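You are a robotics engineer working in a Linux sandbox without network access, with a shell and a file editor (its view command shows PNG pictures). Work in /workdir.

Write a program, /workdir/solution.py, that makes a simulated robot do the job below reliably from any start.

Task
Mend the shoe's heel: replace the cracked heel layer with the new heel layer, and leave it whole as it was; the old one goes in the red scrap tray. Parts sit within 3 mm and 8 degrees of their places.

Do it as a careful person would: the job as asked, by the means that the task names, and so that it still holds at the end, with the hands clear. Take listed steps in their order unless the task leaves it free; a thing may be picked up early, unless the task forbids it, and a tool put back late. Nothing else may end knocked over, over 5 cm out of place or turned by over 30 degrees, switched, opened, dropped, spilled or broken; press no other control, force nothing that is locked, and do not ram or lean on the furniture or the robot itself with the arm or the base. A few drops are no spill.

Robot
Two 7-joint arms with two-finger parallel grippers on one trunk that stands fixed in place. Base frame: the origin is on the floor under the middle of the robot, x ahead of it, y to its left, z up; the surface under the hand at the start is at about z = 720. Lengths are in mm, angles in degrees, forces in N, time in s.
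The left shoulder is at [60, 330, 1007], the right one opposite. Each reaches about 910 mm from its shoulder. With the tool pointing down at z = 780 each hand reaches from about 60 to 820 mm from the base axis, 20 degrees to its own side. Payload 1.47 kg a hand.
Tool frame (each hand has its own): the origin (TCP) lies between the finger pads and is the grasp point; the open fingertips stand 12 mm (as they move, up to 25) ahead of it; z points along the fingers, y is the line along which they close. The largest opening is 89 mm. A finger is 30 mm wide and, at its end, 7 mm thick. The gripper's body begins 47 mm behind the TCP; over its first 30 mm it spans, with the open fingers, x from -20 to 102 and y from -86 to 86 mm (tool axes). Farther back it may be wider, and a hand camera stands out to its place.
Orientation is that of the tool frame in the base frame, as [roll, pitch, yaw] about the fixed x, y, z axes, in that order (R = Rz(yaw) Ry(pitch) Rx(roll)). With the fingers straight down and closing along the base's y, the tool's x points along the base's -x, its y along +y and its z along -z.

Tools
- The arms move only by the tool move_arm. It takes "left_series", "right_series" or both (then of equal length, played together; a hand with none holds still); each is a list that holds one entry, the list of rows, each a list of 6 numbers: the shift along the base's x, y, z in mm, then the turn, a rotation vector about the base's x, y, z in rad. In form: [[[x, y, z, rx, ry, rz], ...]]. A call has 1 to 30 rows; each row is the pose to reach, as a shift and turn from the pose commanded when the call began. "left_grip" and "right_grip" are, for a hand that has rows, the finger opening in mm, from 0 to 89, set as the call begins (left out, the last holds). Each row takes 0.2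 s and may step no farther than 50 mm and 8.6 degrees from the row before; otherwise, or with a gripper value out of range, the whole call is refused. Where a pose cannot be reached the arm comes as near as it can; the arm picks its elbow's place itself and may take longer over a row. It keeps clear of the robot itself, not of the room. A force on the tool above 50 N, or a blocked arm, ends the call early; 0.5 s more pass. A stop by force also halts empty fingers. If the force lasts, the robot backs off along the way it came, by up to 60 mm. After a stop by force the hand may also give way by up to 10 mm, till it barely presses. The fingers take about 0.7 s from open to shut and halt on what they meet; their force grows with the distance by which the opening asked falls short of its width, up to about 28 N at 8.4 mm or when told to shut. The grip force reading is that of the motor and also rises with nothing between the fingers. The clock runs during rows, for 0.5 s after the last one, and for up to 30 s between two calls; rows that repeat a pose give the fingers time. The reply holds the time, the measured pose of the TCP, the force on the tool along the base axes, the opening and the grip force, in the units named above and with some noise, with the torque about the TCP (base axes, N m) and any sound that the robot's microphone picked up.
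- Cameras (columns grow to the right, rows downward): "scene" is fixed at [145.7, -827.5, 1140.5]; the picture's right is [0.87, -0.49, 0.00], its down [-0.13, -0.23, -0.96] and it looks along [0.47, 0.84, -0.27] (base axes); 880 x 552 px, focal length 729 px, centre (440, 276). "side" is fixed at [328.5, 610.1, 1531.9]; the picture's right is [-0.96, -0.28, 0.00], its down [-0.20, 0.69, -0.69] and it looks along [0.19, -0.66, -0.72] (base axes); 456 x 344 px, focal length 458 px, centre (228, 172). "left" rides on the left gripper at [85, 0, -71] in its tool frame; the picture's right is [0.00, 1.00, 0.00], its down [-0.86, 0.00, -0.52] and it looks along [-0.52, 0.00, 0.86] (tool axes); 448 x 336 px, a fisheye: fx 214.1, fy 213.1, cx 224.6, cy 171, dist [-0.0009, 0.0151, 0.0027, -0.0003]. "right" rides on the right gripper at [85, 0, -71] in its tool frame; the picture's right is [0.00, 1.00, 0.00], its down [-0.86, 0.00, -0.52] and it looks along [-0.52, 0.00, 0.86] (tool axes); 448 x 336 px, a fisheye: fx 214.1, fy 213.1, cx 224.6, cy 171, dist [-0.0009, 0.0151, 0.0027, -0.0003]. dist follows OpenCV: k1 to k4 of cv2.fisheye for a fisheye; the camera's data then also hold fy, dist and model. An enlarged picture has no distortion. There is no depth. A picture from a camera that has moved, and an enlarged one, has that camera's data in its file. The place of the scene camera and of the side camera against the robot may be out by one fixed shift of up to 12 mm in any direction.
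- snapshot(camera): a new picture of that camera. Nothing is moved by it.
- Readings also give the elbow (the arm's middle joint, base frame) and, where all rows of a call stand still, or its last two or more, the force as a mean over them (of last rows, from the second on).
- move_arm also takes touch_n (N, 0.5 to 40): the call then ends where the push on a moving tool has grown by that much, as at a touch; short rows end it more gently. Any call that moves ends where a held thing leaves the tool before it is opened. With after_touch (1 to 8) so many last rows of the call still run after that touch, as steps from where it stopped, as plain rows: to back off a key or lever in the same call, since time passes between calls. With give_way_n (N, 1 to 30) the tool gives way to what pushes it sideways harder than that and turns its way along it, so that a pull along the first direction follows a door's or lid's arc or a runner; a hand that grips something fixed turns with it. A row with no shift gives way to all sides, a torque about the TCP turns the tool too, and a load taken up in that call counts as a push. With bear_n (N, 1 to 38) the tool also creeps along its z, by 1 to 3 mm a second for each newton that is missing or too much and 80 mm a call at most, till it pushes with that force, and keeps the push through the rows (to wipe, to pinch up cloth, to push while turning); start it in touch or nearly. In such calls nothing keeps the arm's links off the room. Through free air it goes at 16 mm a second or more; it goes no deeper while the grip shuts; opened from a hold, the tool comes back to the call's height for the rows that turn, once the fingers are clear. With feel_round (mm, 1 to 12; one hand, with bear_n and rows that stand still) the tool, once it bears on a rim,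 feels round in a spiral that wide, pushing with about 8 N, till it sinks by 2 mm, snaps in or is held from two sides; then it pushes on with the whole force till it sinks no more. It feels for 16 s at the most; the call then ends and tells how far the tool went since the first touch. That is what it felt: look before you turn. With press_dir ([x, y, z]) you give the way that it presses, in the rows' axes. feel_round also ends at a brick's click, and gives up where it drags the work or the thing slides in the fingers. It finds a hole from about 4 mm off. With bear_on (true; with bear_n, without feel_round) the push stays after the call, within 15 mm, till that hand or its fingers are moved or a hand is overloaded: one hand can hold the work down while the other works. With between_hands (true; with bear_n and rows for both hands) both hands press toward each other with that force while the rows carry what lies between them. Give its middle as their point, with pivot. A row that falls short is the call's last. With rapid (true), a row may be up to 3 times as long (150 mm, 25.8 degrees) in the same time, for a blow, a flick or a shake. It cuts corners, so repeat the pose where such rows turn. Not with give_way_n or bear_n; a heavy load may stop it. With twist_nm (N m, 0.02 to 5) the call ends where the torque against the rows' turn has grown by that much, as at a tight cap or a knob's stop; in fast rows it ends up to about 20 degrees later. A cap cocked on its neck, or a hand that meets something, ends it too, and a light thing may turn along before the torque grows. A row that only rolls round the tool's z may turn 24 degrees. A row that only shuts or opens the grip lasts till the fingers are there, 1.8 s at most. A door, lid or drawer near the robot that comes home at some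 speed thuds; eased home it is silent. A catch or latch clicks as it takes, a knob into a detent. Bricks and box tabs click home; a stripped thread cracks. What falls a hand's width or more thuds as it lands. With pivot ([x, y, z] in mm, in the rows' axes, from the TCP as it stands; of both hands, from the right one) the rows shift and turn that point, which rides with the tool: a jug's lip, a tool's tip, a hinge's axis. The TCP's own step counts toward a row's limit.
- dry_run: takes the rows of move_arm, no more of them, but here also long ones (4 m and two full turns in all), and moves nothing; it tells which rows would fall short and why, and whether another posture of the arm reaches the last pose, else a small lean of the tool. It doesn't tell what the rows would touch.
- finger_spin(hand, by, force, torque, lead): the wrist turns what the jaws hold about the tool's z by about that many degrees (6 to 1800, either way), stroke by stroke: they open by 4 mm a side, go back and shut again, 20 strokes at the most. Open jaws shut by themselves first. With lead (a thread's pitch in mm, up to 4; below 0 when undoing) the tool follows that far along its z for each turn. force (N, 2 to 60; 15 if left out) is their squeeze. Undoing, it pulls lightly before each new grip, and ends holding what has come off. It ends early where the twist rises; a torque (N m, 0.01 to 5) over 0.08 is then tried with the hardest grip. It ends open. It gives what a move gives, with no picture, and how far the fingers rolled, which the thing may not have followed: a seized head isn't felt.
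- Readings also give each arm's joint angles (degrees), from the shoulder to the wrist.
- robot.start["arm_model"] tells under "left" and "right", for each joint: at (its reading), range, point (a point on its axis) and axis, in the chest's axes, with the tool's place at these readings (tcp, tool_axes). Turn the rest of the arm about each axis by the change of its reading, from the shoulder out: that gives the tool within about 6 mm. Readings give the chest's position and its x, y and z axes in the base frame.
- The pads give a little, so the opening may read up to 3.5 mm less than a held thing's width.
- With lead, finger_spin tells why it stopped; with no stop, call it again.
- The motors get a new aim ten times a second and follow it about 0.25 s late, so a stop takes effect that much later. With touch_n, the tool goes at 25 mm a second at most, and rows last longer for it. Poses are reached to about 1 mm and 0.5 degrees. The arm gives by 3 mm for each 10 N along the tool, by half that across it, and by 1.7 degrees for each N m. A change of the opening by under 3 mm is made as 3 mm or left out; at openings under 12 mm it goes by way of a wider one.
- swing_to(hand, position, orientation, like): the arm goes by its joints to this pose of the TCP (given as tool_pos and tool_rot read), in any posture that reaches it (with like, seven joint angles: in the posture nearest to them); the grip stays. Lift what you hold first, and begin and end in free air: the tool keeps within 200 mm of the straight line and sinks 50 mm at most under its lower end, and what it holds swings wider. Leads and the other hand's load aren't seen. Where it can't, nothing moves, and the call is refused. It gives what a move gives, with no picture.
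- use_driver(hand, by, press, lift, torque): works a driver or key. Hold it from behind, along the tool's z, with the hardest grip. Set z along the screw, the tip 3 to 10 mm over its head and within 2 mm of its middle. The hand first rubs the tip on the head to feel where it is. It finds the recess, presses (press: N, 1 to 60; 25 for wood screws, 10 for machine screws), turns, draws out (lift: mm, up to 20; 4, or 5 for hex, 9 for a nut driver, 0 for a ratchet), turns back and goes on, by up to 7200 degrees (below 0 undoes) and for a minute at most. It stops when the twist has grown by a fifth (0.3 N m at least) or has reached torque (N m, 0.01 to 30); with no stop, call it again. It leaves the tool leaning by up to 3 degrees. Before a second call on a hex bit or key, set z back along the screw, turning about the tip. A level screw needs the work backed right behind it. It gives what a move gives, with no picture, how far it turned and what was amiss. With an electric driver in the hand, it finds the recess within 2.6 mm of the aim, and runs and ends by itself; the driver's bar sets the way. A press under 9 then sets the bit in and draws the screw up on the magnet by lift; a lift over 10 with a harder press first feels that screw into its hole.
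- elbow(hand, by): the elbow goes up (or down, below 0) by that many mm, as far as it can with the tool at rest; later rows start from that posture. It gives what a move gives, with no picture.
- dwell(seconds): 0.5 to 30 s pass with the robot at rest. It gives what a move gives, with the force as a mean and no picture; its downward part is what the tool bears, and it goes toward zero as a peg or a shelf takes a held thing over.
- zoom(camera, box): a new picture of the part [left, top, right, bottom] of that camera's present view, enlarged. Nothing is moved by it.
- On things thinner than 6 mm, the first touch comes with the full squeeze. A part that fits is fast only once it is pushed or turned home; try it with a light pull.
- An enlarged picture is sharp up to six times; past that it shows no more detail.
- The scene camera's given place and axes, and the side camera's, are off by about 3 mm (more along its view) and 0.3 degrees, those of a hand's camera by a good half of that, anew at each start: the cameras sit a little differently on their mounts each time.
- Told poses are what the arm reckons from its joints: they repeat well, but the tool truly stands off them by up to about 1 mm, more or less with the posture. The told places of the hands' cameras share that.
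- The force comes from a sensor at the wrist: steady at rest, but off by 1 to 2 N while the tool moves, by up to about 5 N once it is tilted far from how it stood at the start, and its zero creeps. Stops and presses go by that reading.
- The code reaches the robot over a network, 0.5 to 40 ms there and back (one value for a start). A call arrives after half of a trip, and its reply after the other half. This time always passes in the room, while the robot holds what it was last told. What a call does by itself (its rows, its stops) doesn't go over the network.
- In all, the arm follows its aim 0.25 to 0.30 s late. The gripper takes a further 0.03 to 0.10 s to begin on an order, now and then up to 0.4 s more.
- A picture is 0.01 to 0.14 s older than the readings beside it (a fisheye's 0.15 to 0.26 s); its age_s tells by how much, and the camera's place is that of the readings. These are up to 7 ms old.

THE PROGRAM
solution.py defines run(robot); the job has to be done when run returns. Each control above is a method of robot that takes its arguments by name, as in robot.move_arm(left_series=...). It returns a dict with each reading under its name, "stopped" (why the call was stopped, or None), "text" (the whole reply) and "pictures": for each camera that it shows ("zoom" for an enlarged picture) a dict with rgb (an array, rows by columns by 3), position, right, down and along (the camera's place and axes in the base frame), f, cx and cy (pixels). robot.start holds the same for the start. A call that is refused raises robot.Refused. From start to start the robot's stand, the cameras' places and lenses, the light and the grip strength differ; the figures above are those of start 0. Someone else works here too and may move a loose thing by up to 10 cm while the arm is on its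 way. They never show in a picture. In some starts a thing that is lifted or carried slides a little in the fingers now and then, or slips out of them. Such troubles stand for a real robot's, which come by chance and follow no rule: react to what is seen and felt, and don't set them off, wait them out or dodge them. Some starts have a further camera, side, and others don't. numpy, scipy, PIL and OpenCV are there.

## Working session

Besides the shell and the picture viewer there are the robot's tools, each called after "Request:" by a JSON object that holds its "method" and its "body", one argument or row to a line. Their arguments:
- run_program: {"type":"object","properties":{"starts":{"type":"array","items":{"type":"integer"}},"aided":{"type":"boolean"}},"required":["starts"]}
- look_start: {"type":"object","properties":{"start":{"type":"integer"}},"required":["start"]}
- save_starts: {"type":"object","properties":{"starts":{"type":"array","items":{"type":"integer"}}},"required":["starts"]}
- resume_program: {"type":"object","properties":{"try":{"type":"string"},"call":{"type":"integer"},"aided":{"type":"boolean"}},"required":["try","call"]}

Start 0 reads:
time: 0.0
left_tool_pos: [358.8, 158.1, 1123.1]
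left_tool_rot: [-179.9, 0.1, -179.9]
left_ft_force: [0.0, 0.0, 0.0]
left_wrist_torque: [0.0, 0.0, 0.0]
left_grip_width: 88.8
left_grip_force: 0.1
left_joint angles: [56.6, -26.7, -19.4, 115.1, -8.6, 90.2, -140.9]
left_elbow: [26.1, 412.8, 1291.1]
right_tool_pos: [376.7, -107.2, 1070.6]
right_tool_rot: [-180.0, 0.0, 179.9]
right_ft_force: [0.0, 0.0, 0.0]
right_wrist_torque: [0.0, 0.0, 0.0]
right_grip_width: 88.8
right_grip_force: 0.1
right_joint angles: [53.7, -18.6, -15.6, 118.0, -5.0, 80.0, -140.1]
right_elbow: [44.0, -375.1, 1301.1]
chest position: [-0.2, -0.0, 1006.9]
chest axes: [[1.0, -0.0002, 0.0], [0.0002, 1.0, 0.0], [0.0, 0.0, 1.0]]
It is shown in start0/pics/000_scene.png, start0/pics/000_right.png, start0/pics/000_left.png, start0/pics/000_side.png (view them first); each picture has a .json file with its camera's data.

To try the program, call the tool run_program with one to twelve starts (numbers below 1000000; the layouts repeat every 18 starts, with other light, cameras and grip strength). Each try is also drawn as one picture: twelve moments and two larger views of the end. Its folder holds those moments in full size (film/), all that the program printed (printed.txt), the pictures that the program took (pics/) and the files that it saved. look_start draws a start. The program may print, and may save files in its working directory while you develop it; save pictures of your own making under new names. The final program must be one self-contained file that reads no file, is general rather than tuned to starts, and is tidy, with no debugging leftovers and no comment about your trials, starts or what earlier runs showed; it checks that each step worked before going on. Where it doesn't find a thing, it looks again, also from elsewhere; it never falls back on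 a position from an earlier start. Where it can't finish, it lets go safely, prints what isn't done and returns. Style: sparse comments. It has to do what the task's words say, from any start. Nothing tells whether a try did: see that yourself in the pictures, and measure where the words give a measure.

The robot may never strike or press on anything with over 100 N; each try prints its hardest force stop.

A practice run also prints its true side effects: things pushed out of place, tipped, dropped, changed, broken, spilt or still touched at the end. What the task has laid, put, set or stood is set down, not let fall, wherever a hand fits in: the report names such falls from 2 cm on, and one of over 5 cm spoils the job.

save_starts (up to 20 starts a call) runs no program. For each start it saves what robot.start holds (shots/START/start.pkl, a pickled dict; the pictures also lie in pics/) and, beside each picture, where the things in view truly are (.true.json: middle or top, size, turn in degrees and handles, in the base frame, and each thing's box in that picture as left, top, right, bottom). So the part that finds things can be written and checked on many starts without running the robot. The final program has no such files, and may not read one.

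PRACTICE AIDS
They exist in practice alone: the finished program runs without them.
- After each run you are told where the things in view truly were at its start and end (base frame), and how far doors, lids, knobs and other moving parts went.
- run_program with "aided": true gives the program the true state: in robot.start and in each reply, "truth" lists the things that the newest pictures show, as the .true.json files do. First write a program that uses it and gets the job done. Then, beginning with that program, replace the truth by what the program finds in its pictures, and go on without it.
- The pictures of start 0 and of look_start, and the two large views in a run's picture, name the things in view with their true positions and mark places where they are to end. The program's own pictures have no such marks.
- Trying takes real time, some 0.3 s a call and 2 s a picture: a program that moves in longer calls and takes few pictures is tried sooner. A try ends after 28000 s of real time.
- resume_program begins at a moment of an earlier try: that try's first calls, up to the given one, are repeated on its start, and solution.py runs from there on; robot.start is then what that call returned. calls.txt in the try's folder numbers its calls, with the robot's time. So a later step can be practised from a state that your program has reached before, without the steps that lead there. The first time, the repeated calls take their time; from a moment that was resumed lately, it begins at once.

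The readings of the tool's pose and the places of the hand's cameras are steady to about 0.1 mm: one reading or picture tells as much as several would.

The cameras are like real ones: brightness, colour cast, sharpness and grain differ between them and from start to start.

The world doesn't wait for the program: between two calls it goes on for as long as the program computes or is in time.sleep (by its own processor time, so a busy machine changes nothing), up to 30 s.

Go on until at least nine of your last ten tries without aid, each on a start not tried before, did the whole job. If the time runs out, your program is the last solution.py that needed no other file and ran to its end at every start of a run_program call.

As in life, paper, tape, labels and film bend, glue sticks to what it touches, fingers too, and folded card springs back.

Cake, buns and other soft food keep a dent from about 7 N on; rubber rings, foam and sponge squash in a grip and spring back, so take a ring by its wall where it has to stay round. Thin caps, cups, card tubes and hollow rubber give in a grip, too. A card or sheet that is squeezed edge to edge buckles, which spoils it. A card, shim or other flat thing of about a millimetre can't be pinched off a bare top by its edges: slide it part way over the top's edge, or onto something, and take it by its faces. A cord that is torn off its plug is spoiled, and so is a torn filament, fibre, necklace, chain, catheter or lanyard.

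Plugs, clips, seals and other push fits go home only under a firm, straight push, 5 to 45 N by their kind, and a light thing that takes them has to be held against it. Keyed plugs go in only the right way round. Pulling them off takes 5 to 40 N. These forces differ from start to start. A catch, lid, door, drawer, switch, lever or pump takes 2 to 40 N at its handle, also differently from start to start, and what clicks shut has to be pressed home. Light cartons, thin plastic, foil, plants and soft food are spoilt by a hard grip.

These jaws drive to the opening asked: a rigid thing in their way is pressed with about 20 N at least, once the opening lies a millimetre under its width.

```bash
cd /workdir; ls -laR . | head -50; cat start0/pics/*.json
```

```text
.:
total 16
drwxr-xr-x  4 agent agent 4096 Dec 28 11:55 .
drwxr-xr-x 22 root  root  4096 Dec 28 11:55 ..
drwxr-xr-x  2 agent agent 4096 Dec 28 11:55 pics
drwxr-xr-x  3 agent agent 4096 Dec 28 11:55 start0

./pics:
total 8
drwxr-xr-x 2 agent agent 4096 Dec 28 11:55 .
drwxr-xr-x 4 agent agent 4096 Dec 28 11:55 ..

./start0:
total 12
drwxr-xr-x 3 agent agent 4096 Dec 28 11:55 .
drwxr-xr-x 4 agent agent 4096 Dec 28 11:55 ..
drwxr-xr-x 2 agent agent 4096 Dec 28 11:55 pics

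./start0/pics:
total 1304
drwxr-xr-x 2 agent agent   4096 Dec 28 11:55 .
drwxr-xr-x 3 agent agent   4096 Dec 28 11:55 ..
-rw-r--r-- 1 agent agent    270 Jan  1  1970 000_left.json
-rw-r--r-- 1 agent agent 212522 Jan  1  1970 000_left.png
-rw-r--r-- 1 agent agent    272 Jan  1  1970 000_right.json
-rw-r--r-- 1 agent agent 207523 Jan  1  1970 000_right.png
-rw-r--r-- 1 agent agent    197 Jan  1  1970 000_scene.json
-rw-r--r-- 1 agent agent 629240 Jan  1  1970 000_scene.png
-rw-r--r-- 1 agent agent    197 Jan  1  1970 000_side.json
-rw-r--r-- 1 agent agent 256143 Jan  1  1970 000_side.png
{"position": [274.8, 159.0, 1192.8], "right": [-0.0009, 1.0, -0.0026], "down": [0.856, 0.0021, 0.5169], "along": [0.5169, -0.0018, -0.856], "f": 214.1, "cx": 224.6, "cy": 171.0, "fy": 213.1, "dist": [-0.0009, 0.0151, 0.0027, -0.0003], "model": "fisheye", "age_s": 0.234}{"position": [292.1, -106.5, 1140.6], "right": [0.0023, 1.0, -0.0005], "down": [0.857, -0.0017, 0.5153], "along": [0.5153, -0.0015, -0.8571], "f": 214.1, "cx": 224.6, "cy": 171.0, "fy": 213.1, "dist": [-0.0009, 0.0151, 0.0027, -0.0003], "model": "fisheye", "age_s": 0.165}{"position": [145.7, -827.5, 1140.5], "right": [0.8743, -0.4854, 0.0], "down": [-0.1303, -0.2346, -0.9633], "along": [0.4676, 0.8422, -0.2684], "f": 728.8, "cx": 440.0, "cy": 276.0, "age_s": 0.089}{"position": [328.5, 610.1, 1531.9], "right": [-0.9599, -0.2803, 0.0], "down": [-0.2022, 0.6926, -0.6924], "along": [0.1941, -0.6646, -0.7215], "f": 458.1, "cx": 228.0, "cy": 172.0, "age_s": 0.111}
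```

View /workdir/start0/pics/000_scene.png

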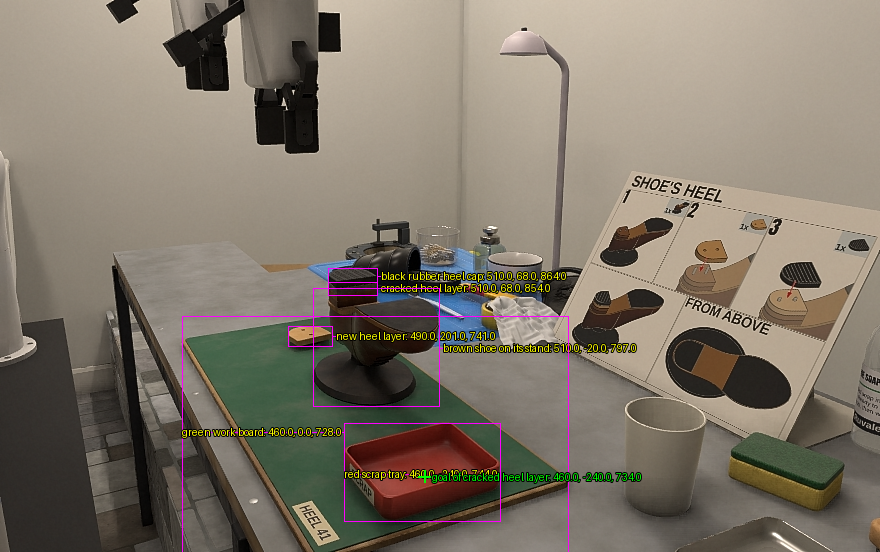

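View /workdir/start0/pics/000_right.png

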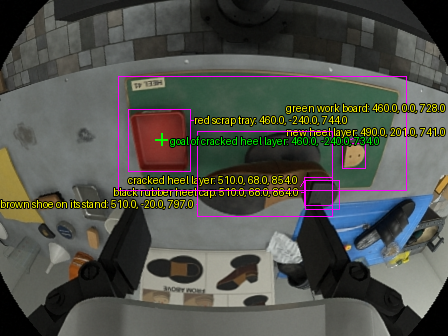

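View /workdir/start0/pics/000_left.png

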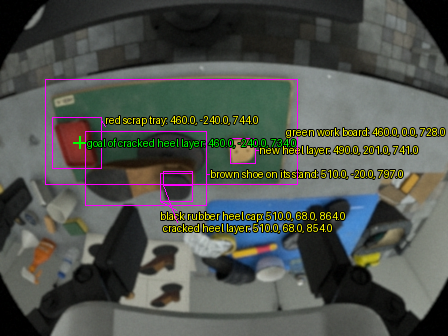

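View /workdir/start0/pics/000_side.png

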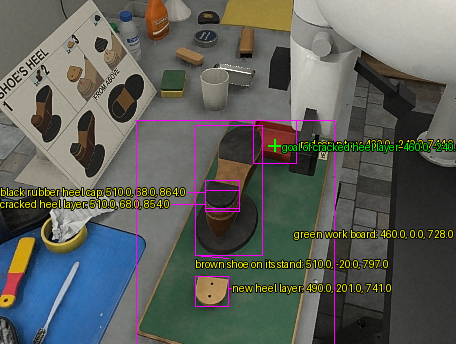

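Request:
{"method": "save_starts", "body": {
  "starts": [0,1,2,3,4,5,6,7,8,9,10,11,12,13,14,15,16,17]
}}

```text
shots/0: start.pkl, pics/000_scene.true.json, pics/000_right.true.json, pics/000_left.true.json, pics/000_side.true.json
shots/1: start.pkl, pics/000_scene.true.json, pics/000_right.true.json, pics/000_left.true.json, pics/000_side.true.json
shots/2: start.pkl, pics/000_scene.true.json, pics/000_right.true.json, pics/000_left.true.json, pics/000_side.true.json
shots/3: start.pkl, pics/000_scene.true.json, pics/000_right.true.json, pics/000_left.true.json, pics/000_side.true.json
shots/4: start.pkl, pics/000_scene.true.json, pics/000_right.true.json, pics/000_left.true.json, pics/000_side.true.json
shots/5: start.pkl, pics/000_scene.true.json, pics/000_right.true.json, pics/000_left.true.json, pics/000_side.true.json
shots/6: start.pkl, pics/000_scene.true.json, pics/000_right.true.json, pics/000_left.true.json, pics/000_side.true.json
shots/7: start.pkl, pics/000_scene.true.json, pics/000_right.true.json, pics/000_left.true.json, pics/000_side.true.json
shots/8: start.pkl, pics/000_scene.true.json, pics/000_right.true.json, pics/000_left.true.json, pics/000_side.true.json
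shots/9: start.pkl, pics/000_scene.true.json, pics/000_right.true.json, pics/000_left.true.json, pics/000_side.true.json
shots/10: start.pkl, pics/000_scene.true.json, pics/000_right.true.json, pics/000_left.true.json, pics/000_side.true.json
shots/11: start.pkl, pics/000_scene.true.json, pics/000_right.true.json, pics/000_left.true.json, pics/000_side.true.json
shots/12: start.pkl, pics/000_scene.true.json, pics/000_right.true.json, pics/000_left.true.json, pics/000_side.true.json
shots/13: start.pkl, pics/000_scene.true.json, pics/000_right.true.json, pics/000_left.true.json, pics/000_side.true.json
shots/14: start.pkl, pics/000_scene.true.json, pics/000_right.true.json, pics/000_left.true.json, pics/000_side.true.json
shots/15: start.pkl, pics/000_scene.true.json, pics/000_right.true.json, pics/000_left.true.json, pics/000_side.true.json
shots/16: start.pkl, pics/000_scene.true.json, pics/000_right.true.json, pics/000_left.true.json, pics/000_side.true.json
shots/17: start.pkl, pics/000_scene.true.json, pics/000_right.true.json, pics/000_left.true.json, pics/000_side.true.json
```

```bash
cd /workdir; ls -R shots | head -40; nproc; free -g; python3 -c "import cv2,scipy,numpy,sys;print(cv2.__version__,scipy.__version__,numpy.__version__,sys.version)"; pip list 2>/dev/null
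```

```text
shots:
0
1
10
11
12
13
14
15
16
17
2
3
4
5
6
7
8
9

shots/0:
pics
start.pkl

shots/0/pics:
000_left.json
000_left.png
000_left.true.json
000_right.json
000_right.png
000_right.true.json
000_scene.json
000_scene.png
000_scene.true.json
000_side.json
000_side.png
000_side.true.json

shots/1:
pics
2
               total        used        free      shared  buff/cache   available
Mem:               3           0           3           0           0           3
Swap:              0           0           0
4.12.0 1.16.1 2.3.5 3.13.15 (main, Aug  5 2026, 12:25:43) [GCC 15.3.0]
```

```bash
cd /workdir; cat shots/0/pics/000_scene.true.json; echo; python3 -c "
import pickle,json
s=pickle.load(open('shots/0/start.pkl','rb'))
for k,v in s.items():
    if k!='pictures': print(k,':',v)
print({k:{a:(b if a!='rgb' else b.shape) for a,b in v.items()} for k,v in s['pictures'].items()})
"
```

```text
{"time_s": 0.0, "things": [{"name": "new heel layer", "centre": [490.0, 201.0, 741.0], "size": [56.0, 58.0, 9.0], "yaw": -82.0, "tilt": 0, "foot_top_z": [737.0, 746.0], "box": [288, 326, 332, 346]}, {"name": "black rubber heel cap", "centre": [510.0, 68.0, 864.0], "size": [56.0, 58.0, 10.0], "yaw": -90.0, "tilt": 0, "foot_top_z": [859.0, 869.0], "box": [328, 268, 377, 288]}, {"name": "cracked heel layer", "centre": [510.0, 68.0, 854.0], "size": [56.0, 58.0, 9.0], "yaw": -90.0, "tilt": 0, "foot_top_z": [850.0, 859.0], "box": [328, 282, 377, 295]}, {"name": "heel scrap", "top": [460.0, -240.0, 734.0], "size": [104.0, 124.0], "yaw": -90.0}, {"name": "brown shoe on its stand", "centre": [510.0, -20.0, 797.0], "size": [267.0, 132.0, 134.0], "yaw": -90.0, "tilt": 0, "foot_top_z": [730.0, 864.0], "box": [313, 288, 439, 406]}, {"name": "red scrap tray", "centre": [460.0, -240.0, 744.0],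 "size": [110.0, 130.0, 28.0], "yaw": -90.0, "tilt": 0, "foot_top_z": [730.0, 758.0], "box": [344, 423, 500, 521]}, {"name": "green work board", "centre": [460.0, 0.0, 728.0], "size": [620.0, 280.0, 17.0], "yaw": -90.0, "tilt": 0, "foot_top_z": [720.0, 737.0], "box": [182, 316, 568, 552]}]}
stopped : None
text : time: 0.0
left_tool_pos: [358.8, 158.1, 1123.1]
left_tool_rot: [-179.9, 0.1, -179.9]
left_ft_force: [0.0, 0.0, 0.0]
left_wrist_torque: [0.0, 0.0, 0.0]
left_grip_width: 88.8
left_grip_force: 0.1
left_joint angles: [56.6, -26.7, -19.4, 115.1, -8.6, 90.2, -140.9]
left_elbow: [26.1, 412.8, 1291.1]
right_tool_pos: [376.7, -107.2, 1070.6]
right_tool_rot: [-180.0, 0.0, 179.9]
right_ft_force: [0.0, 0.0, 0.0]
right_wrist_torque: [0.0, 0.0, 0.0]
right_grip_width: 88.8
right_grip_force: 0.1
right_joint angles: [53.7, -18.6, -15.6, 118.0, -5.0, 80.0, -140.1]
right_elbow: [44.0, -375.1, 1301.1]
chest position: [-0.2, -0.0, 1006.9]
chest axes: [[1.0, -0.0002, 0.0], [0.0002, 1.0, 0.0], [0.0, 0.0, 1.0]]
time : 0.0
left_tool_pos : [358.8, 158.1, 1123.1]
left_tool_rot : [-179.9, 0.1, -179.9]
left_ft_force : [0.0, 0.0, 0.0]
left_wrist_torque : [0.0, 0.0, 0.0]
left_grip_width : 88.8
left_grip_force : 0.1
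left_joint angles : [56.6, -26.7, -19.4, 115.1, -8.6, 90.2, -140.9]
left_elbow : [26.1, 412.8, 1291.1]
right_tool_pos : [376.7, -107.2, 1070.6]
right_tool_rot : [-180.0, 0.0, 179.9]
right_ft_force : [0.0, 0.0, 0.0]
right_wrist_torque : [0.0, 0.0, 0.0]
right_grip_width : 88.8
right_grip_force : 0.1
right_joint angles : [53.7, -18.6, -15.6, 118.0, -5.0, 80.0, -140.1]
right_elbow : [44.0, -375.1, 1301.1]
chest position : [-0.2, -0.0, 1006.9]
chest axes : [[1.0, -0.0002, 0.0], [0.0002, 1.0, 0.0], [0.0, 0.0, 1.0]]
arm_model : {'left': {'at': [56.57, -26.75, -19.44, 115.07, -8.57, 90.22, -140.91], 'range': [[-175.0, 175.0], [-116.0, 118.0], [-175.0, 175.0], [-3.0, 181.0], [-175.0, 175.0], [-95.0, 178.0], [-175.0, 175.0]], 'point': [[60.0, 330.0, 0.0], [60.0, 330.0, 0.0], [-12.7, 440.1, 261.6], [26.3, 412.8, 283.9], [299.3, 206.4, 362.7], [299.3, 206.4, 362.7], [358.5, 158.4, 265.8]], 'axis': [[0.0, 0.0, -1.0], [0.8345, 0.551, 0.0], [0.248, -0.3756, -0.893], [0.6233, 0.7675, -0.1498], [-0.7769, 0.6296, -0.0062], [0.6297, 0.7769, -0.0007], [-0.0014, 0.002, 1.0]], 'slides': [False, False, False, False, False, False, False], 'tcp': [358.7, 158.1, 116.0], 'tool_axes': [[-1.0, -0.0012, -0.0014], [-0.0012, 1.0, -0.002], [0.0014, -0.002, -1.0]]}, 'right': {'at': [53.7, -18.6, -15.6, 117.98, -4.95, 80.03, -140.13], 'range': [[-175.0, 175.0], [-116.0, 118.0], [-175.0, 175.0], [-3.0, 181.0], [-175.0, 175.0], [-95.0, 178.0], [-175.0, 175.0]], 'point': [[60.0, -330.0, 0.0], [60.0, -330.0, 0.0], [4.7, -405.3, 277.7], [44.4, -375.1, 293.8], [318.4, -156.0, 310.5], [318.4, -156.0, 310.5], [376.7, -107.4, 213.5]], 'axis': [[0.0, 0.0, 1.0], [-0.806, 0.5919, 0.0], [-0.1888, -0.2571, 0.9477], [-0.6254, 0.7756, 0.0858], [0.7572, 0.6298, -0.1733], [-0.6393, 0.7689, 0.0008], [-0.0006, 0.0005, -1.0]],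 'slides': [False, False, False, False, False, False, False], 'tcp': [376.7, -107.3, 63.7], 'tool_axes': [[-1.0, 0.0023, 0.0006], [0.0023, 1.0, 0.0005], [-0.0006, 0.0005, -1.0]]}}
{'scene': {'position': array([ 145.7, -827.5, 1140.5]), 'right': array([ 0.8743, -0.4854,  0.    ]), 'down': array([-0.1303, -0.2346, -0.9633]), 'along': array([ 0.4676,  0.8422, -0.2684]), 'f': 728.8, 'cx': 440.0, 'cy': 276.0, 'age_s': 0.089, 'rgb': (552, 880, 3)}, 'right': {'position': array([ 292.1, -106.5, 1140.6]), 'right': array([ 2.3e-03,  1.0e+00, -5.0e-04]), 'down': array([ 0.857 , -0.0017,  0.5153]), 'along': array([ 0.5153, -0.0015, -0.8571]), 'f': 214.1, 'cx': 224.6, 'cy': 171.0, 'fy': 213.1, 'dist': array([-0.0009,  0.0151,  0.0027, -0.0003]), 'model': 'fisheye', 'age_s': 0.165, 'rgb': (336, 448, 3)}, 'left': {'position': array([ 274.8,  159. , 1192.8]), 'right': array([-9.0e-04,  1.0e+00, -2.6e-03]), 'down': array([0.856 , 0.0021, 0.5169]), 'along': array([ 0.5169, -0.0018, -0.856 ]), 'f': 214.1, 'cx': 224.6, 'cy': 171.0, 'fy': 213.1, 'dist': array([-0.0009,  0.0151,  0.0027, -0.0003]), 'model': 'fisheye', 'age_s': 0.234, 'rgb': (336, 448, 3)}, 'side': {'position': array([ 328.5,  610.1, 1531.9]), 'right': array([-0.9599, -0.2803,  0.    ]), 'down': array([-0.2022,  0.6926, -0.6924]), 'along': array([ 0.1941, -0.6646, -0.7215]), 'f': 458.1, 'cx': 228.0, 'cy': 172.0, 'age_s': 0.111, 'rgb': (344, 456, 3)}}
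```

View /workdir/shots/0/pics/000_scene.png

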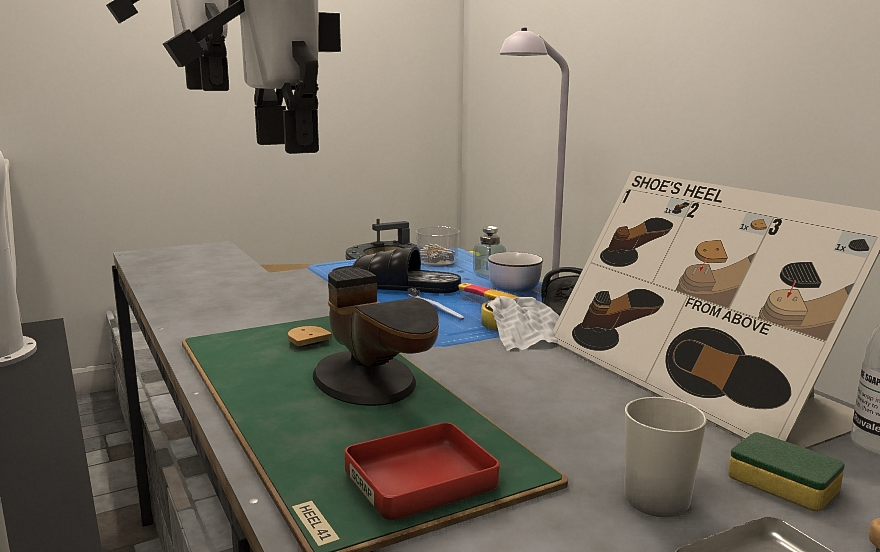

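```bash
cd /workdir; cat > summ.py <<'E'
import pickle,json,glob,sys,numpy as np,cv2
for i in range(18):
    s=pickle.load(open(f'shots/{i}/start.pkl','rb'))
    T={}
    for f in glob.glob(f'shots/{i}/pics/*.true.json'):
        for t in json.load(open(f))['things']: T[t['name']]=t
    print(i,list(s['pictures']),s['left_tool_pos'],s['right_tool_pos'],s['chest position'], s['pictures']['scene']['position'], s['pictures']['scene']['rgb'].shape)
    for n in sorted(T):
        t=T[n]; print('    ',n,t.get('centre',t.get('top')),t['size'],t['yaw'],t.get('foot_top_z'))
E
python3 summ.py
python3 -c "
import cv2,numpy as np
for k in range(3):
    ims=[cv2.resize(cv2.imread(f'shots/{i}/pics/000_scene.png'),(880,552)) for i in range(6*k,6*k+6)]
    cv2.imwrite(f'm{k}.png',np.vstack([np.hstack(ims[j*2:j*2+2]) for j in range(3)]))
"
```

```text
0 ['scene', 'right', 'left', 'side'] [358.8, 158.1, 1123.1] [376.7, -107.2, 1070.6] [-0.2, -0.0, 1006.9] [ 145.7 -827.5 1140.5] (552, 880, 3)
     black rubber heel cap [510.0, 68.0, 864.0] [56.0, 58.0, 10.0] -90.0 [859.0, 869.0]
     brown shoe on its stand [510.0, -20.0, 797.0] [267.0, 132.0, 134.0] -90.0 [730.0, 864.0]
     cracked heel layer [510.0, 68.0, 854.0] [56.0, 58.0, 9.0] -90.0 [850.0, 859.0]
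     green work board [460.0, 0.0, 728.0] [620.0, 280.0, 17.0] -90.0 [720.0, 737.0]
     heel scrap [460.0, -240.0, 734.0] [104.0, 124.0] -90.0 None
     new heel layer [490.0, 201.0, 741.0] [56.0, 58.0, 9.0] -82.0 [737.0, 746.0]
     red scrap tray [460.0, -240.0, 744.0] [110.0, 130.0, 28.0] -90.0 [730.0, 758.0]
1 ['scene', 'right', 'left', 'side'] [402.7, 227.9, 1077.3] [366.1, -139.9, 1132.1] [0.0, -0.1, 1007.1] [ 147.9 -773.7 1159.5] (552, 880, 3)
     black rubber heel cap [510.0, 118.0, 864.0] [56.0, 58.0, 10.0] -90.0 [859.0, 869.0]
     brown shoe on its stand [510.0, 30.0, 797.0] [267.0, 132.0, 134.0] -90.0 [730.0, 864.0]
     cracked heel layer [510.0, 118.0, 854.0] [56.0, 58.0, 9.0] -90.0 [850.0, 859.0]
     green work board [460.0, 50.0, 728.0] [620.0, 280.0, 17.0] -90.0 [720.0, 737.0]
     heel scrap [460.0, -190.0, 734.0] [104.0, 124.0] -90.0 None
     new heel layer [490.0, 251.0, 741.0] [56.0, 58.0, 9.0] -82.0 [737.0, 746.0]
     red scrap tray [460.0, -190.0, 744.0] [110.0, 130.0, 28.0] -90.0 [730.0, 758.0]
2 ['scene', 'right', 'left', 'side'] [347.6, 180.2, 1136.2] [427.9, -176.8, 1063.5] [-0.0, 0.0, 1007.0] [ 107.8 1082.8 1341.7] (552, 880, 3)
     black rubber heel cap [460.0, 68.0, 864.0] [56.0, 58.0, 10.0] -90.0 [859.0, 869.0]
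     brown shoe on its stand [460.0, -20.0, 797.0] [267.0, 132.0, 134.0] -90.0 [730.0, 864.0]
     cracked heel layer [460.0, 68.0, 854.0] [56.0, 58.0, 9.0] -90.0 [850.0, 859.0]
     cream brush cup [610.0, -370.0, 768.0] [76.0, 74.0, 95.0] -90.0 [720.0, 815.0]
     green work board [410.0, 0.0, 728.0] [620.0, 280.0, 17.0] -90.0 [720.0, 737.0]
     heel scrap [410.0, -240.0, 734.0] [104.0, 124.0] -90.0 None
     new heel layer [440.0, 201.0, 741.0] [56.0, 58.0, 9.0] -82.0 [737.0, 746.0]
     red scrap tray [410.0, -240.0, 744.0] [110.0, 130.0, 28.0] -90.0 [730.0, 758.0]
3 ['scene', 'right', 'left', 'side'] [356.2, 163.7, 1114.6] [366.2, -138.5, 1117.8] [-0.1, -0.1, 1007.1] [ 202.  -856.7 1119. ] (552, 880, 3)
     black rubber heel cap [510.0, 68.0, 864.0] [56.0, 58.0, 10.0] -90.0 [859.0, 869.0]
     brown shoe on its stand [510.0, -20.0, 797.0] [267.0, 132.0, 134.0] -90.0 [730.0, 864.0]
     cracked heel layer [510.0, 68.0, 854.0] [56.0, 58.0, 9.0] -90.0 [850.0, 859.0]
     green work board [460.0, 0.0, 728.0] [620.0, 280.0, 17.0] -90.0 [720.0, 737.0]
     heel scrap [460.0, -240.0, 734.0] [104.0, 124.0] -90.0 None
     new heel layer [490.0, 201.0, 741.0] [56.0, 58.0, 9.0] -82.0 [737.0, 746.0]
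     red scrap tray [460.0, -240.0, 744.0] [110.0, 130.0, 28.0] -90.0 [730.0, 758.0]
4 ['scene', 'right', 'left', 'side'] [396.9, 237.6, 1108.7] [368.9, -129.9, 1090.6] [0.0, -0.0, 1007.0] [ 222.7 -814.1 1121.2] (552, 880, 3)
     black rubber heel cap [510.0, 118.0, 864.0] [56.0, 58.0, 10.0] -90.0 [859.0, 869.0]
     brown shoe on its stand [510.0, 30.0, 797.0] [267.0, 132.0, 134.0] -90.0 [730.0, 864.0]
     cracked heel layer [510.0, 118.0, 854.0] [56.0, 58.0, 9.0] -90.0 [850.0, 859.0]
     green work board [460.0, 50.0, 728.0] [620.0, 280.0, 17.0] -90.0 [720.0, 737.0]
     heel scrap [460.0, -190.0, 734.0] [104.0, 124.0] -90.0 None
     new heel layer [490.0, 251.0, 741.0] [56.0, 58.0, 9.0] -82.0 [737.0, 746.0]
     red scrap tray [460.0, -190.0, 744.0] [110.0, 130.0, 28.0] -90.0 [730.0, 758.0]
5 ['scene', 'right', 'left', 'side'] [365.9, 139.1, 1077.3] [373.8, -116.6, 1130.5] [0.2, -0.0, 1007.1] [ 276.2 -869.2 1218.4] (552, 880, 3)
     black rubber heel cap [460.0, 68.0, 864.0] [56.0, 58.0, 10.0] -90.0 [859.0, 869.0]
     brown shoe on its stand [460.0, -20.0, 797.0] [267.0, 132.0, 134.0] -90.0 [730.0, 864.0]
     cracked heel layer [460.0, 68.0, 854.0] [56.0, 58.0, 9.0] -90.0 [850.0, 859.0]
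     green work board [410.0, 0.0, 728.0] [620.0, 280.0, 17.0] -90.0 [720.0, 737.0]
     heel scrap [410.0, -240.0, 734.0] [104.0, 124.0] -90.0 None
     new heel layer [440.0, 201.0, 741.0] [56.0, 58.0, 9.0] -82.0 [737.0, 746.0]
     red scrap tray [410.0, -240.0, 744.0] [110.0, 130.0, 28.0] -90.0 [730.0, 758.0]
6 ['scene', 'right', 'left', 'side'] [361.7, 149.9, 1105.9] [374.8, -114.3, 1142.6] [0.1, -0.1, 1007.0] [  30.7  683.2 1135.6] (552, 880, 3)
     black rubber heel cap [510.0, 68.0, 864.0] [56.0, 58.0, 10.0] -90.0 [859.0, 869.0]
     brown shoe on its stand [510.0, -19.0, 797.0] [267.0, 132.0, 134.0] -90.0 [730.0, 864.0]
     cracked heel layer [510.0, 68.0, 854.0] [56.0, 58.0, 9.0] -90.0 [850.0, 859.0]
     green work board [460.0, 0.0, 728.0] [620.0, 280.0, 17.0] -90.0 [720.0, 737.0]
     heel scrap [460.0, -240.0, 734.0] [104.0, 124.0] -90.0 None
     new heel layer [490.0, 201.0, 741.0] [56.0, 58.0, 9.0] -82.0 [737.0, 746.0]
     red scrap tray [460.0, -240.0, 744.0] [110.0, 130.0, 28.0] -90.0 [730.0, 758.0]
7 ['scene', 'right', 'left', 'side'] [387.6, 252.6, 1074.8] [383.0, -82.6, 1111.8] [-0.1, 0.1, 1006.9] [ 195.4 -782.2 1202.2] (552, 880, 3)
     black rubber heel cap [510.0, 118.0, 864.0] [56.0, 58.0, 10.0] -90.0 [859.0, 869.0]
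     brown shoe on its stand [510.0, 31.0, 797.0] [267.0, 132.0, 134.0] -90.0 [730.0, 864.0]
     cracked heel layer [510.0, 118.0, 854.0] [56.0, 58.0, 9.0] -90.0 [850.0, 859.0]
     green work board [460.0, 50.0, 728.0] [620.0, 280.0, 17.0] -90.0 [720.0, 737.0]
     heel scrap [460.0, -190.0, 734.0] [104.0, 124.0] -90.0 None
     new heel layer [490.0, 251.0, 741.0] [56.0, 58.0, 9.0] -82.0 [737.0, 746.0]
     red scrap tray [460.0, -190.0, 744.0] [110.0, 130.0, 28.0] -90.0 [730.0, 758.0]
8 ['scene', 'right', 'left', 'side'] [419.3, 197.2, 1073.1] [361.1, -152.0, 1152.6] [-0.0, -0.2, 1006.9] [  75.1 -804.  1188.4] (552, 880, 3)
     black rubber heel cap [460.0, 68.0, 864.0] [56.0, 58.0, 10.0] -90.0 [859.0, 869.0]
     brown shoe on its stand [460.0, -20.0, 797.0] [267.0, 132.0, 134.0] -90.0 [730.0, 864.0]
     cracked heel layer [460.0, 68.0, 854.0] [56.0, 58.0, 9.0] -90.0 [850.0, 859.0]
     green work board [410.0, 0.0, 728.0] [620.0, 280.0, 17.0] -90.0 [720.0, 737.0]
     heel scrap [410.0, -240.0, 734.0] [104.0, 124.0] -90.0 None
     new heel layer [440.0, 201.0, 741.0] [56.0, 58.0, 9.0] -82.0 [737.0, 746.0]
     red scrap tray [410.0, -240.0, 744.0] [110.0, 130.0, 28.0] -90.0 [730.0, 758.0]
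9 ['scene', 'right', 'left', 'side'] [412.6, 209.5, 1083.5] [448.2, -199.3, 1074.5] [0.1, -0.1, 1006.9] [ 196.7 -868.1 1141.3] (552, 880, 3)
     black rubber heel cap [460.0, 68.0, 864.0] [56.0, 58.0, 10.0] -90.0 [859.0, 869.0]
     brown shoe on its stand [460.0, -20.0, 797.0] [267.0, 132.0, 134.0] -90.0 [730.0, 864.0]
     cracked heel layer [460.0, 68.0, 854.0] [56.0, 58.0, 9.0] -90.0 [850.0, 859.0]
     cream brush cup [610.0, -370.0, 768.0] [76.0, 74.0, 95.0] -90.0 [720.0, 815.0]
     green work board [410.0, 0.0, 728.0] [620.0, 280.0, 17.0] -90.0 [720.0, 737.0]
     heel scrap [410.0, -240.0, 734.0] [104.0, 124.0] -90.0 None
     new heel layer [440.0, 201.0, 741.0] [56.0, 58.0, 9.0] -82.0 [737.0, 746.0]
     red scrap tray [410.0, -240.0, 744.0] [110.0, 130.0, 28.0] -90.0 [730.0, 758.0]
10 ['scene', 'right', 'left', 'side'] [340.5, 193.7, 1139.8] [378.2, -102.3, 1061.3] [-0.1, 0.1, 1007.0] [ -15.  1074.7 1209.4] (552, 880, 3)
     black rubber heel cap [460.0, 68.0, 864.0] [56.0, 58.0, 10.0] -90.0 [859.0, 869.0]
     brown shoe on its stand [460.0, -20.0, 797.0] [267.0, 132.0, 134.0] -90.0 [730.0, 864.0]
     cracked heel layer [460.0, 68.0, 854.0] [56.0, 58.0, 9.0] -90.0 [850.0, 859.0]
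     green work board [410.0, 0.0, 728.0] [620.0, 280.0, 17.0] -90.0 [720.0, 737.0]
     heel scrap [410.0, -240.0, 734.0] [104.0, 124.0] -90.0 None
     new heel layer [440.0, 201.0, 741.0] [56.0, 58.0, 9.0] -82.0 [737.0, 746.0]
     red scrap tray [410.0, -240.0, 744.0] [110.0, 130.0, 28.0] -90.0 [730.0, 758.0]
11 ['scene', 'right', 'left', 'side'] [410.0, 214.9, 1081.7] [425.0, -182.8, 1046.0] [0.0, -0.1, 1006.7] [ 309.   807.7 1181.9] (552, 880, 3)
     black rubber heel cap [460.0, 68.0, 864.0] [56.0, 58.0, 10.0] -90.0 [859.0, 869.0]
     brown shoe on its stand [460.0, -20.0, 797.0] [267.0, 132.0, 134.0] -90.0 [730.0, 864.0]
     cracked heel layer [460.0, 68.0, 854.0] [56.0, 58.0, 9.0] -90.0 [850.0, 859.0]
     cream brush cup [610.0, -370.0, 768.0] [76.0, 74.0, 95.0] -90.0 [720.0, 815.0]
     green work board [410.0, 0.0, 728.0] [620.0, 280.0, 17.0] -90.0 [720.0, 737.0]
     heel scrap [410.0, -240.0, 734.0] [104.0, 124.0] -90.0 None
     new heel layer [440.0, 201.0, 741.0] [56.0, 58.0, 9.0] -82.0 [737.0, 746.0]
     red scrap tray [410.0, -240.0, 744.0] [110.0, 130.0, 28.0] -90.0 [730.0, 758.0]
12 ['scene', 'right', 'left', 'side'] [346.9, 182.2, 1126.8] [376.9, -107.8, 1127.8] [-0.1, -0.1, 1006.7] [  34.4  690.1 1222.6] (552, 880, 3)
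     black rubber heel cap [460.0, 68.0, 864.0] [56.0, 58.0, 10.0] -90.0 [859.0, 869.0]
     brown shoe on its stand [460.0, -19.0, 797.0] [267.0, 132.0, 134.0] -90.0 [730.0, 864.0]
     cracked heel layer [460.0, 68.0, 854.0] [56.0, 58.0, 9.0] -90.0 [850.0, 859.0]
     green work board [410.0, 0.0, 728.0] [620.0, 280.0, 17.0] -90.0 [720.0, 737.0]
     heel scrap [410.0, -240.0, 734.0] [104.0, 124.0] -90.0 None
     new heel layer [440.0, 201.0, 741.0] [56.0, 58.0, 9.0] -82.0 [737.0, 746.0]
     red scrap tray [410.0, -240.0, 744.0] [110.0, 130.0, 28.0] -90.0 [730.0, 758.0]
13 ['scene', 'right', 'left', 'side'] [436.1, 154.2, 1069.0] [422.1, -189.7, 1068.2] [-0.0, 0.0, 1007.1] [ 134.8  746.1 1209. ] (552, 880, 3)
     black rubber heel cap [460.0, 68.0, 864.0] [56.0, 58.0, 10.0] -90.0 [859.0, 869.0]
     brown shoe on its stand [460.0, -20.0, 797.0] [267.0, 132.0, 134.0] -90.0 [730.0, 864.0]
     cracked heel layer [460.0, 68.0, 854.0] [56.0, 58.0, 9.0] -90.0 [850.0, 859.0]
     cream brush cup [610.0, -370.0, 768.0] [76.0, 74.0, 95.0] -90.0 [720.0, 815.0]
     green work board [410.0, 0.0, 728.0] [620.0, 280.0, 17.0] -90.0 [720.0, 737.0]
     heel scrap [410.0, -240.0, 734.0] [104.0, 124.0] -90.0 None
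     new heel layer [440.0, 201.0, 741.0] [56.0, 58.0, 9.0] -82.0 [737.0, 746.0]
     red scrap tray [410.0, -240.0, 744.0] [110.0, 130.0, 28.0] -90.0 [730.0, 758.0]
14 ['scene', 'right', 'left', 'side'] [362.5, 147.5, 1131.2] [353.2, -168.7, 1138.4] [-0.0, -0.1, 1007.0] [  26.  1093.1 1203.4] (552, 880, 3)
     black rubber heel cap [460.0, 68.0, 864.0] [56.0, 58.0, 10.0] -90.0 [859.0, 869.0]
     brown shoe on its stand [460.0, -20.0, 797.0] [267.0, 132.0, 134.0] -90.0 [730.0, 864.0]
     cracked heel layer [460.0, 68.0, 854.0] [56.0, 58.0, 9.0] -90.0 [850.0, 859.0]
     green work board [410.0, 0.0, 728.0] [620.0, 280.0, 17.0] -90.0 [720.0, 737.0]
     heel scrap [410.0, -240.0, 734.0] [104.0, 124.0] -90.0 None
     new heel layer [440.0, 201.0, 741.0] [56.0, 58.0, 9.0] -82.0 [737.0, 746.0]
     red scrap tray [410.0, -240.0, 744.0] [110.0, 130.0, 28.0] -90.0 [730.0, 758.0]
15 ['scene', 'right', 'left', 'side'] [368.1, 131.8, 1128.1] [377.7, -102.8, 1116.4] [-0.2, -0.1, 1006.9] [  201.8 -1212.5  1262.8] (552, 880, 3)
     black rubber heel cap [460.0, 68.0, 864.0] [56.0, 58.0, 10.0] -90.0 [859.0, 869.0]
     brown shoe on its stand [460.0, -19.0, 797.0] [267.0, 132.0, 134.0] -90.0 [730.0, 864.0]
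     cracked heel layer [460.0, 68.0, 854.0] [56.0, 58.0, 9.0] -90.0 [850.0, 859.0]
     green work board [410.0, 0.0, 728.0] [620.0, 280.0, 17.0] -90.0 [720.0, 737.0]
     heel scrap [410.0, -240.0, 734.0] [104.0, 124.0] -90.0 None
     new heel layer [440.0, 201.0, 741.0] [56.0, 58.0, 9.0] -82.0 [737.0, 746.0]
     red scrap tray [410.0, -240.0, 744.0] [110.0, 130.0, 28.0] -90.0 [730.0, 758.0]
16 ['scene', 'right', 'left', 'side'] [405.9, 221.1, 1092.4] [370.9, -126.3, 1136.7] [-0.2, 0.0, 1007.0] [  149.2 -1167.1  1363.8] (552, 880, 3)
     black rubber heel cap [460.0, 68.0, 864.0] [56.0, 58.0, 10.0] -90.0 [859.0, 869.0]
     brown shoe on its stand [460.0, -20.0, 797.0] [267.0, 132.0, 134.0] -90.0 [730.0, 864.0]
     cracked heel layer [460.0, 68.0, 854.0] [56.0, 58.0, 9.0] -90.0 [850.0, 859.0]
     green work board [410.0, 0.0, 728.0] [620.0, 280.0, 17.0] -90.0 [720.0, 737.0]
     heel scrap [410.0, -240.0, 734.0] [104.0, 124.0] -90.0 None
     new heel layer [440.0, 201.0, 741.0] [56.0, 58.0, 9.0] -82.0 [737.0, 746.0]
     red scrap tray [410.0, -240.0, 744.0] [110.0, 130.0, 28.0] -90.0 [730.0, 758.0]
17 ['scene', 'right', 'left', 'side'] [354.1, 167.0, 1104.9] [376.4, -109.5, 1097.8] [0.1, -0.0, 1007.1] [  100.1 -1551.8  1476. ] (552, 880, 3)
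     black rubber heel cap [460.0, 68.0, 864.0] [56.0, 58.0, 10.0] -90.0 [859.0, 869.0]
     brown shoe on its stand [460.0, -20.0, 797.0] [267.0, 132.0, 134.0] -90.0 [730.0, 864.0]
     cracked heel layer [460.0, 68.0, 854.0] [56.0, 58.0, 9.0] -90.0 [850.0, 859.0]
     green work board [410.0, 0.0, 728.0] [620.0, 280.0, 17.0] -90.0 [720.0, 737.0]
     heel scrap [410.0, -240.0, 734.0] [104.0, 124.0] -90.0 None
     new heel layer [440.0, 201.0, 741.0] [56.0, 58.0, 9.0] -82.0 [737.0, 746.0]
     red scrap tray [410.0, -240.0, 744.0] [110.0, 130.0, 28.0] -90.0 [730.0, 758.0]
```

View /workdir/m0.png

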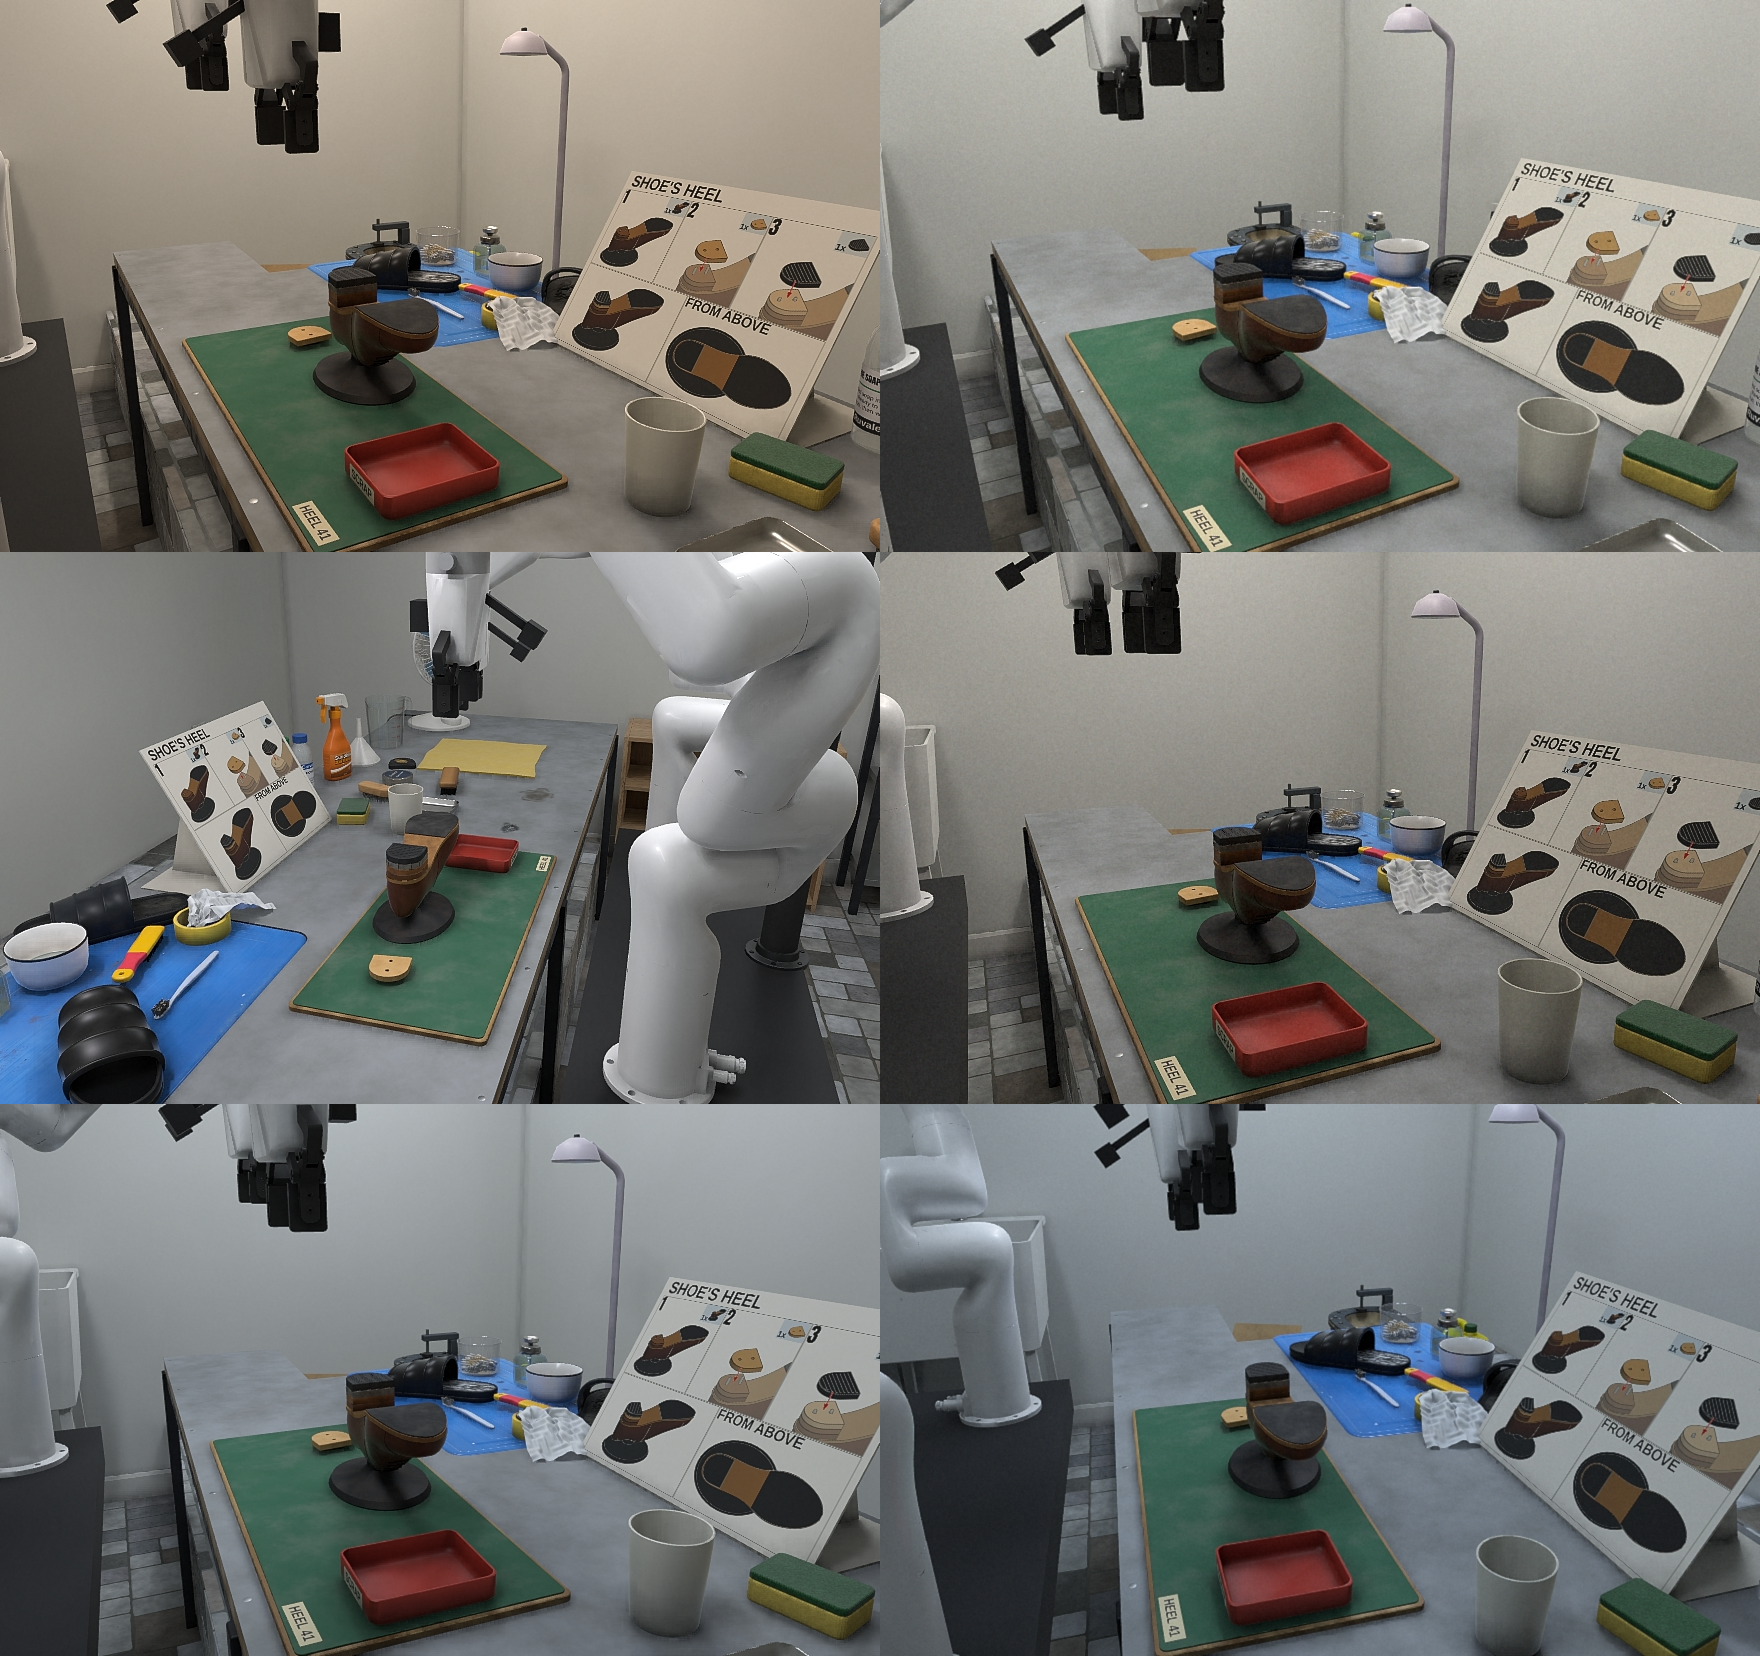

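```bash
cd /workdir; cat > base.py <<'E'
import numpy as np, cv2
from scipy.spatial.transform import Rotation as Rot

def rot_of(rpy): return Rot.from_euler('xyz', rpy, degrees=True)
def down(yaw, tilt=0.0):
    return Rot.from_euler('z', yaw, degrees=True) * Rot.from_euler('y', 180 + tilt, degrees=True)

class Arm:
    def __init__(s, robot, side):
        s.r, s.side = robot, side
        s.last = robot.start
        s.p = np.array(s.last[side + '_tool_pos'], float)
        s.R = rot_of(s.last[side + '_tool_rot'])
    def get(s, k): return np.array(s.last[s.side + '_' + k], float)
    def go(s, p=None, R=None, grip=None, step=40., hold=0, quiet=False, **kw):
        p = s.p if p is None else np.array(p, float)
        R = s.R if R is None else R
        d = p - s.p; rv = (R * s.R.inv()).as_rotvec()
        n = int(max(1, np.ceil(np.linalg.norm(d) / step), np.ceil(np.degrees(np.linalg.norm(rv)) / 8)))
        rows = [list(map(float, np.r_[d, rv] * (i + 1) / n)) for i in range(n)]
        rows += [rows[-1]] * hold
        a = {s.side + '_series': [rows]}
        if grip is not None: a[s.side + '_grip'] = float(grip)
        s.last = s.r.move_arm(**a, **kw)
        s.p, s.R = p, R
        if s.last['stopped']:
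            s.p = s.get('tool_pos')
        if not quiet: print('go', np.round(p, 1), '->', s.get('tool_pos'), s.get('tool_rot'), 'F', s.get('ft_force'), 'T', s.get('wrist_torque'), 'w', s.get('grip_width'), s.get('grip_force'), s.last['stopped'], list(s.last.get('pictures', {})))
        return s.last

def proj(c, P):
    P = np.atleast_2d(np.asarray(P, float)) - c['position']
    x, y, z = P @ c['right'], P @ c['down'], P @ c['along']
    if c.get('model') == 'fisheye':
        r = np.hypot(x, y) + 1e-12; t = np.arctan2(r, z); k = c['dist']
        td = t * (1 + k[0]*t**2 + k[1]*t**4 + k[2]*t**6 + k[3]*t**8)
        return np.c_[c['cx'] + c['f'] * td * x / r, c['cy'] + c['fy'] * td * y / r]
    return np.c_[c['cx'] + c['f'] * x / z, c['cy'] + c.get('fy', c['f']) * y / z]

def zoom_at(robot, name, c, P, half):
    u, v = proj(c, P)[0]
    h = half * c['f'] / np.linalg.norm(np.array(P) - c['position'])
    H, W = c['rgb'].shape[:2]
    box = [u - h * W / H, v - h, u + h * W / H, v + h]
    box = [int(round(float(np.clip(b, 0, m)))) for b, m in zip(box, (W, H, W, H))]
    return robot.zoom(camera=name, box=box)
E
cat base.py > solution.py; cat >> solution.py <<'E'
def run(robot):
    sc = robot.start['pictures']['scene']
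    r = robot.zoom(camera='scene', box=[550,160,880,450]); print(r['text']); print({k:{a:(b if a!='rgb' else b.shape) for a,b in v.items()} for k,v in r['pictures'].items()})
    robot.zoom(camera='scene', box=[660,200,880,345])
    zoom_at(robot,'scene',sc,[510,68,850],45)
    zoom_at(robot,'scene',sc,[490,201,741],45)
    L = Arm(robot,'left')
    r = L.go([510,150,1000], down(0)); print(r['text'])
    c = robot.snapshot(camera='left')['pictures']['left']
    r = zoom_at(robot,'left',c,[510,68,860],50); print(r['text']); print({k:{a:(b if a!='rgb' else b.shape) for a,b in v.items()} for k,v in r['pictures'].items()})
    L.go([510,68,930], down(0))
    c = robot.snapshot(camera='left')['pictures']['left']
    zoom_at(robot,'left',c,[510,68,860],50)
    L.go([510,68,930], down(-90))
    c = robot.snapshot(camera='left')['pictures']['left']
    zoom_at(robot,'left',c,[510,68,860],50)
    L.go([490,230,930], down(-90))
    L.go([490,230,800], down(-90))
    c = robot.snapshot(camera='left')['pictures']['left']
    zoom_at(robot,'left',c,[490,201,741],50)
    zoom_at(robot,'left',c,[510,90,850],40)
E
```

```text
(no output)
```

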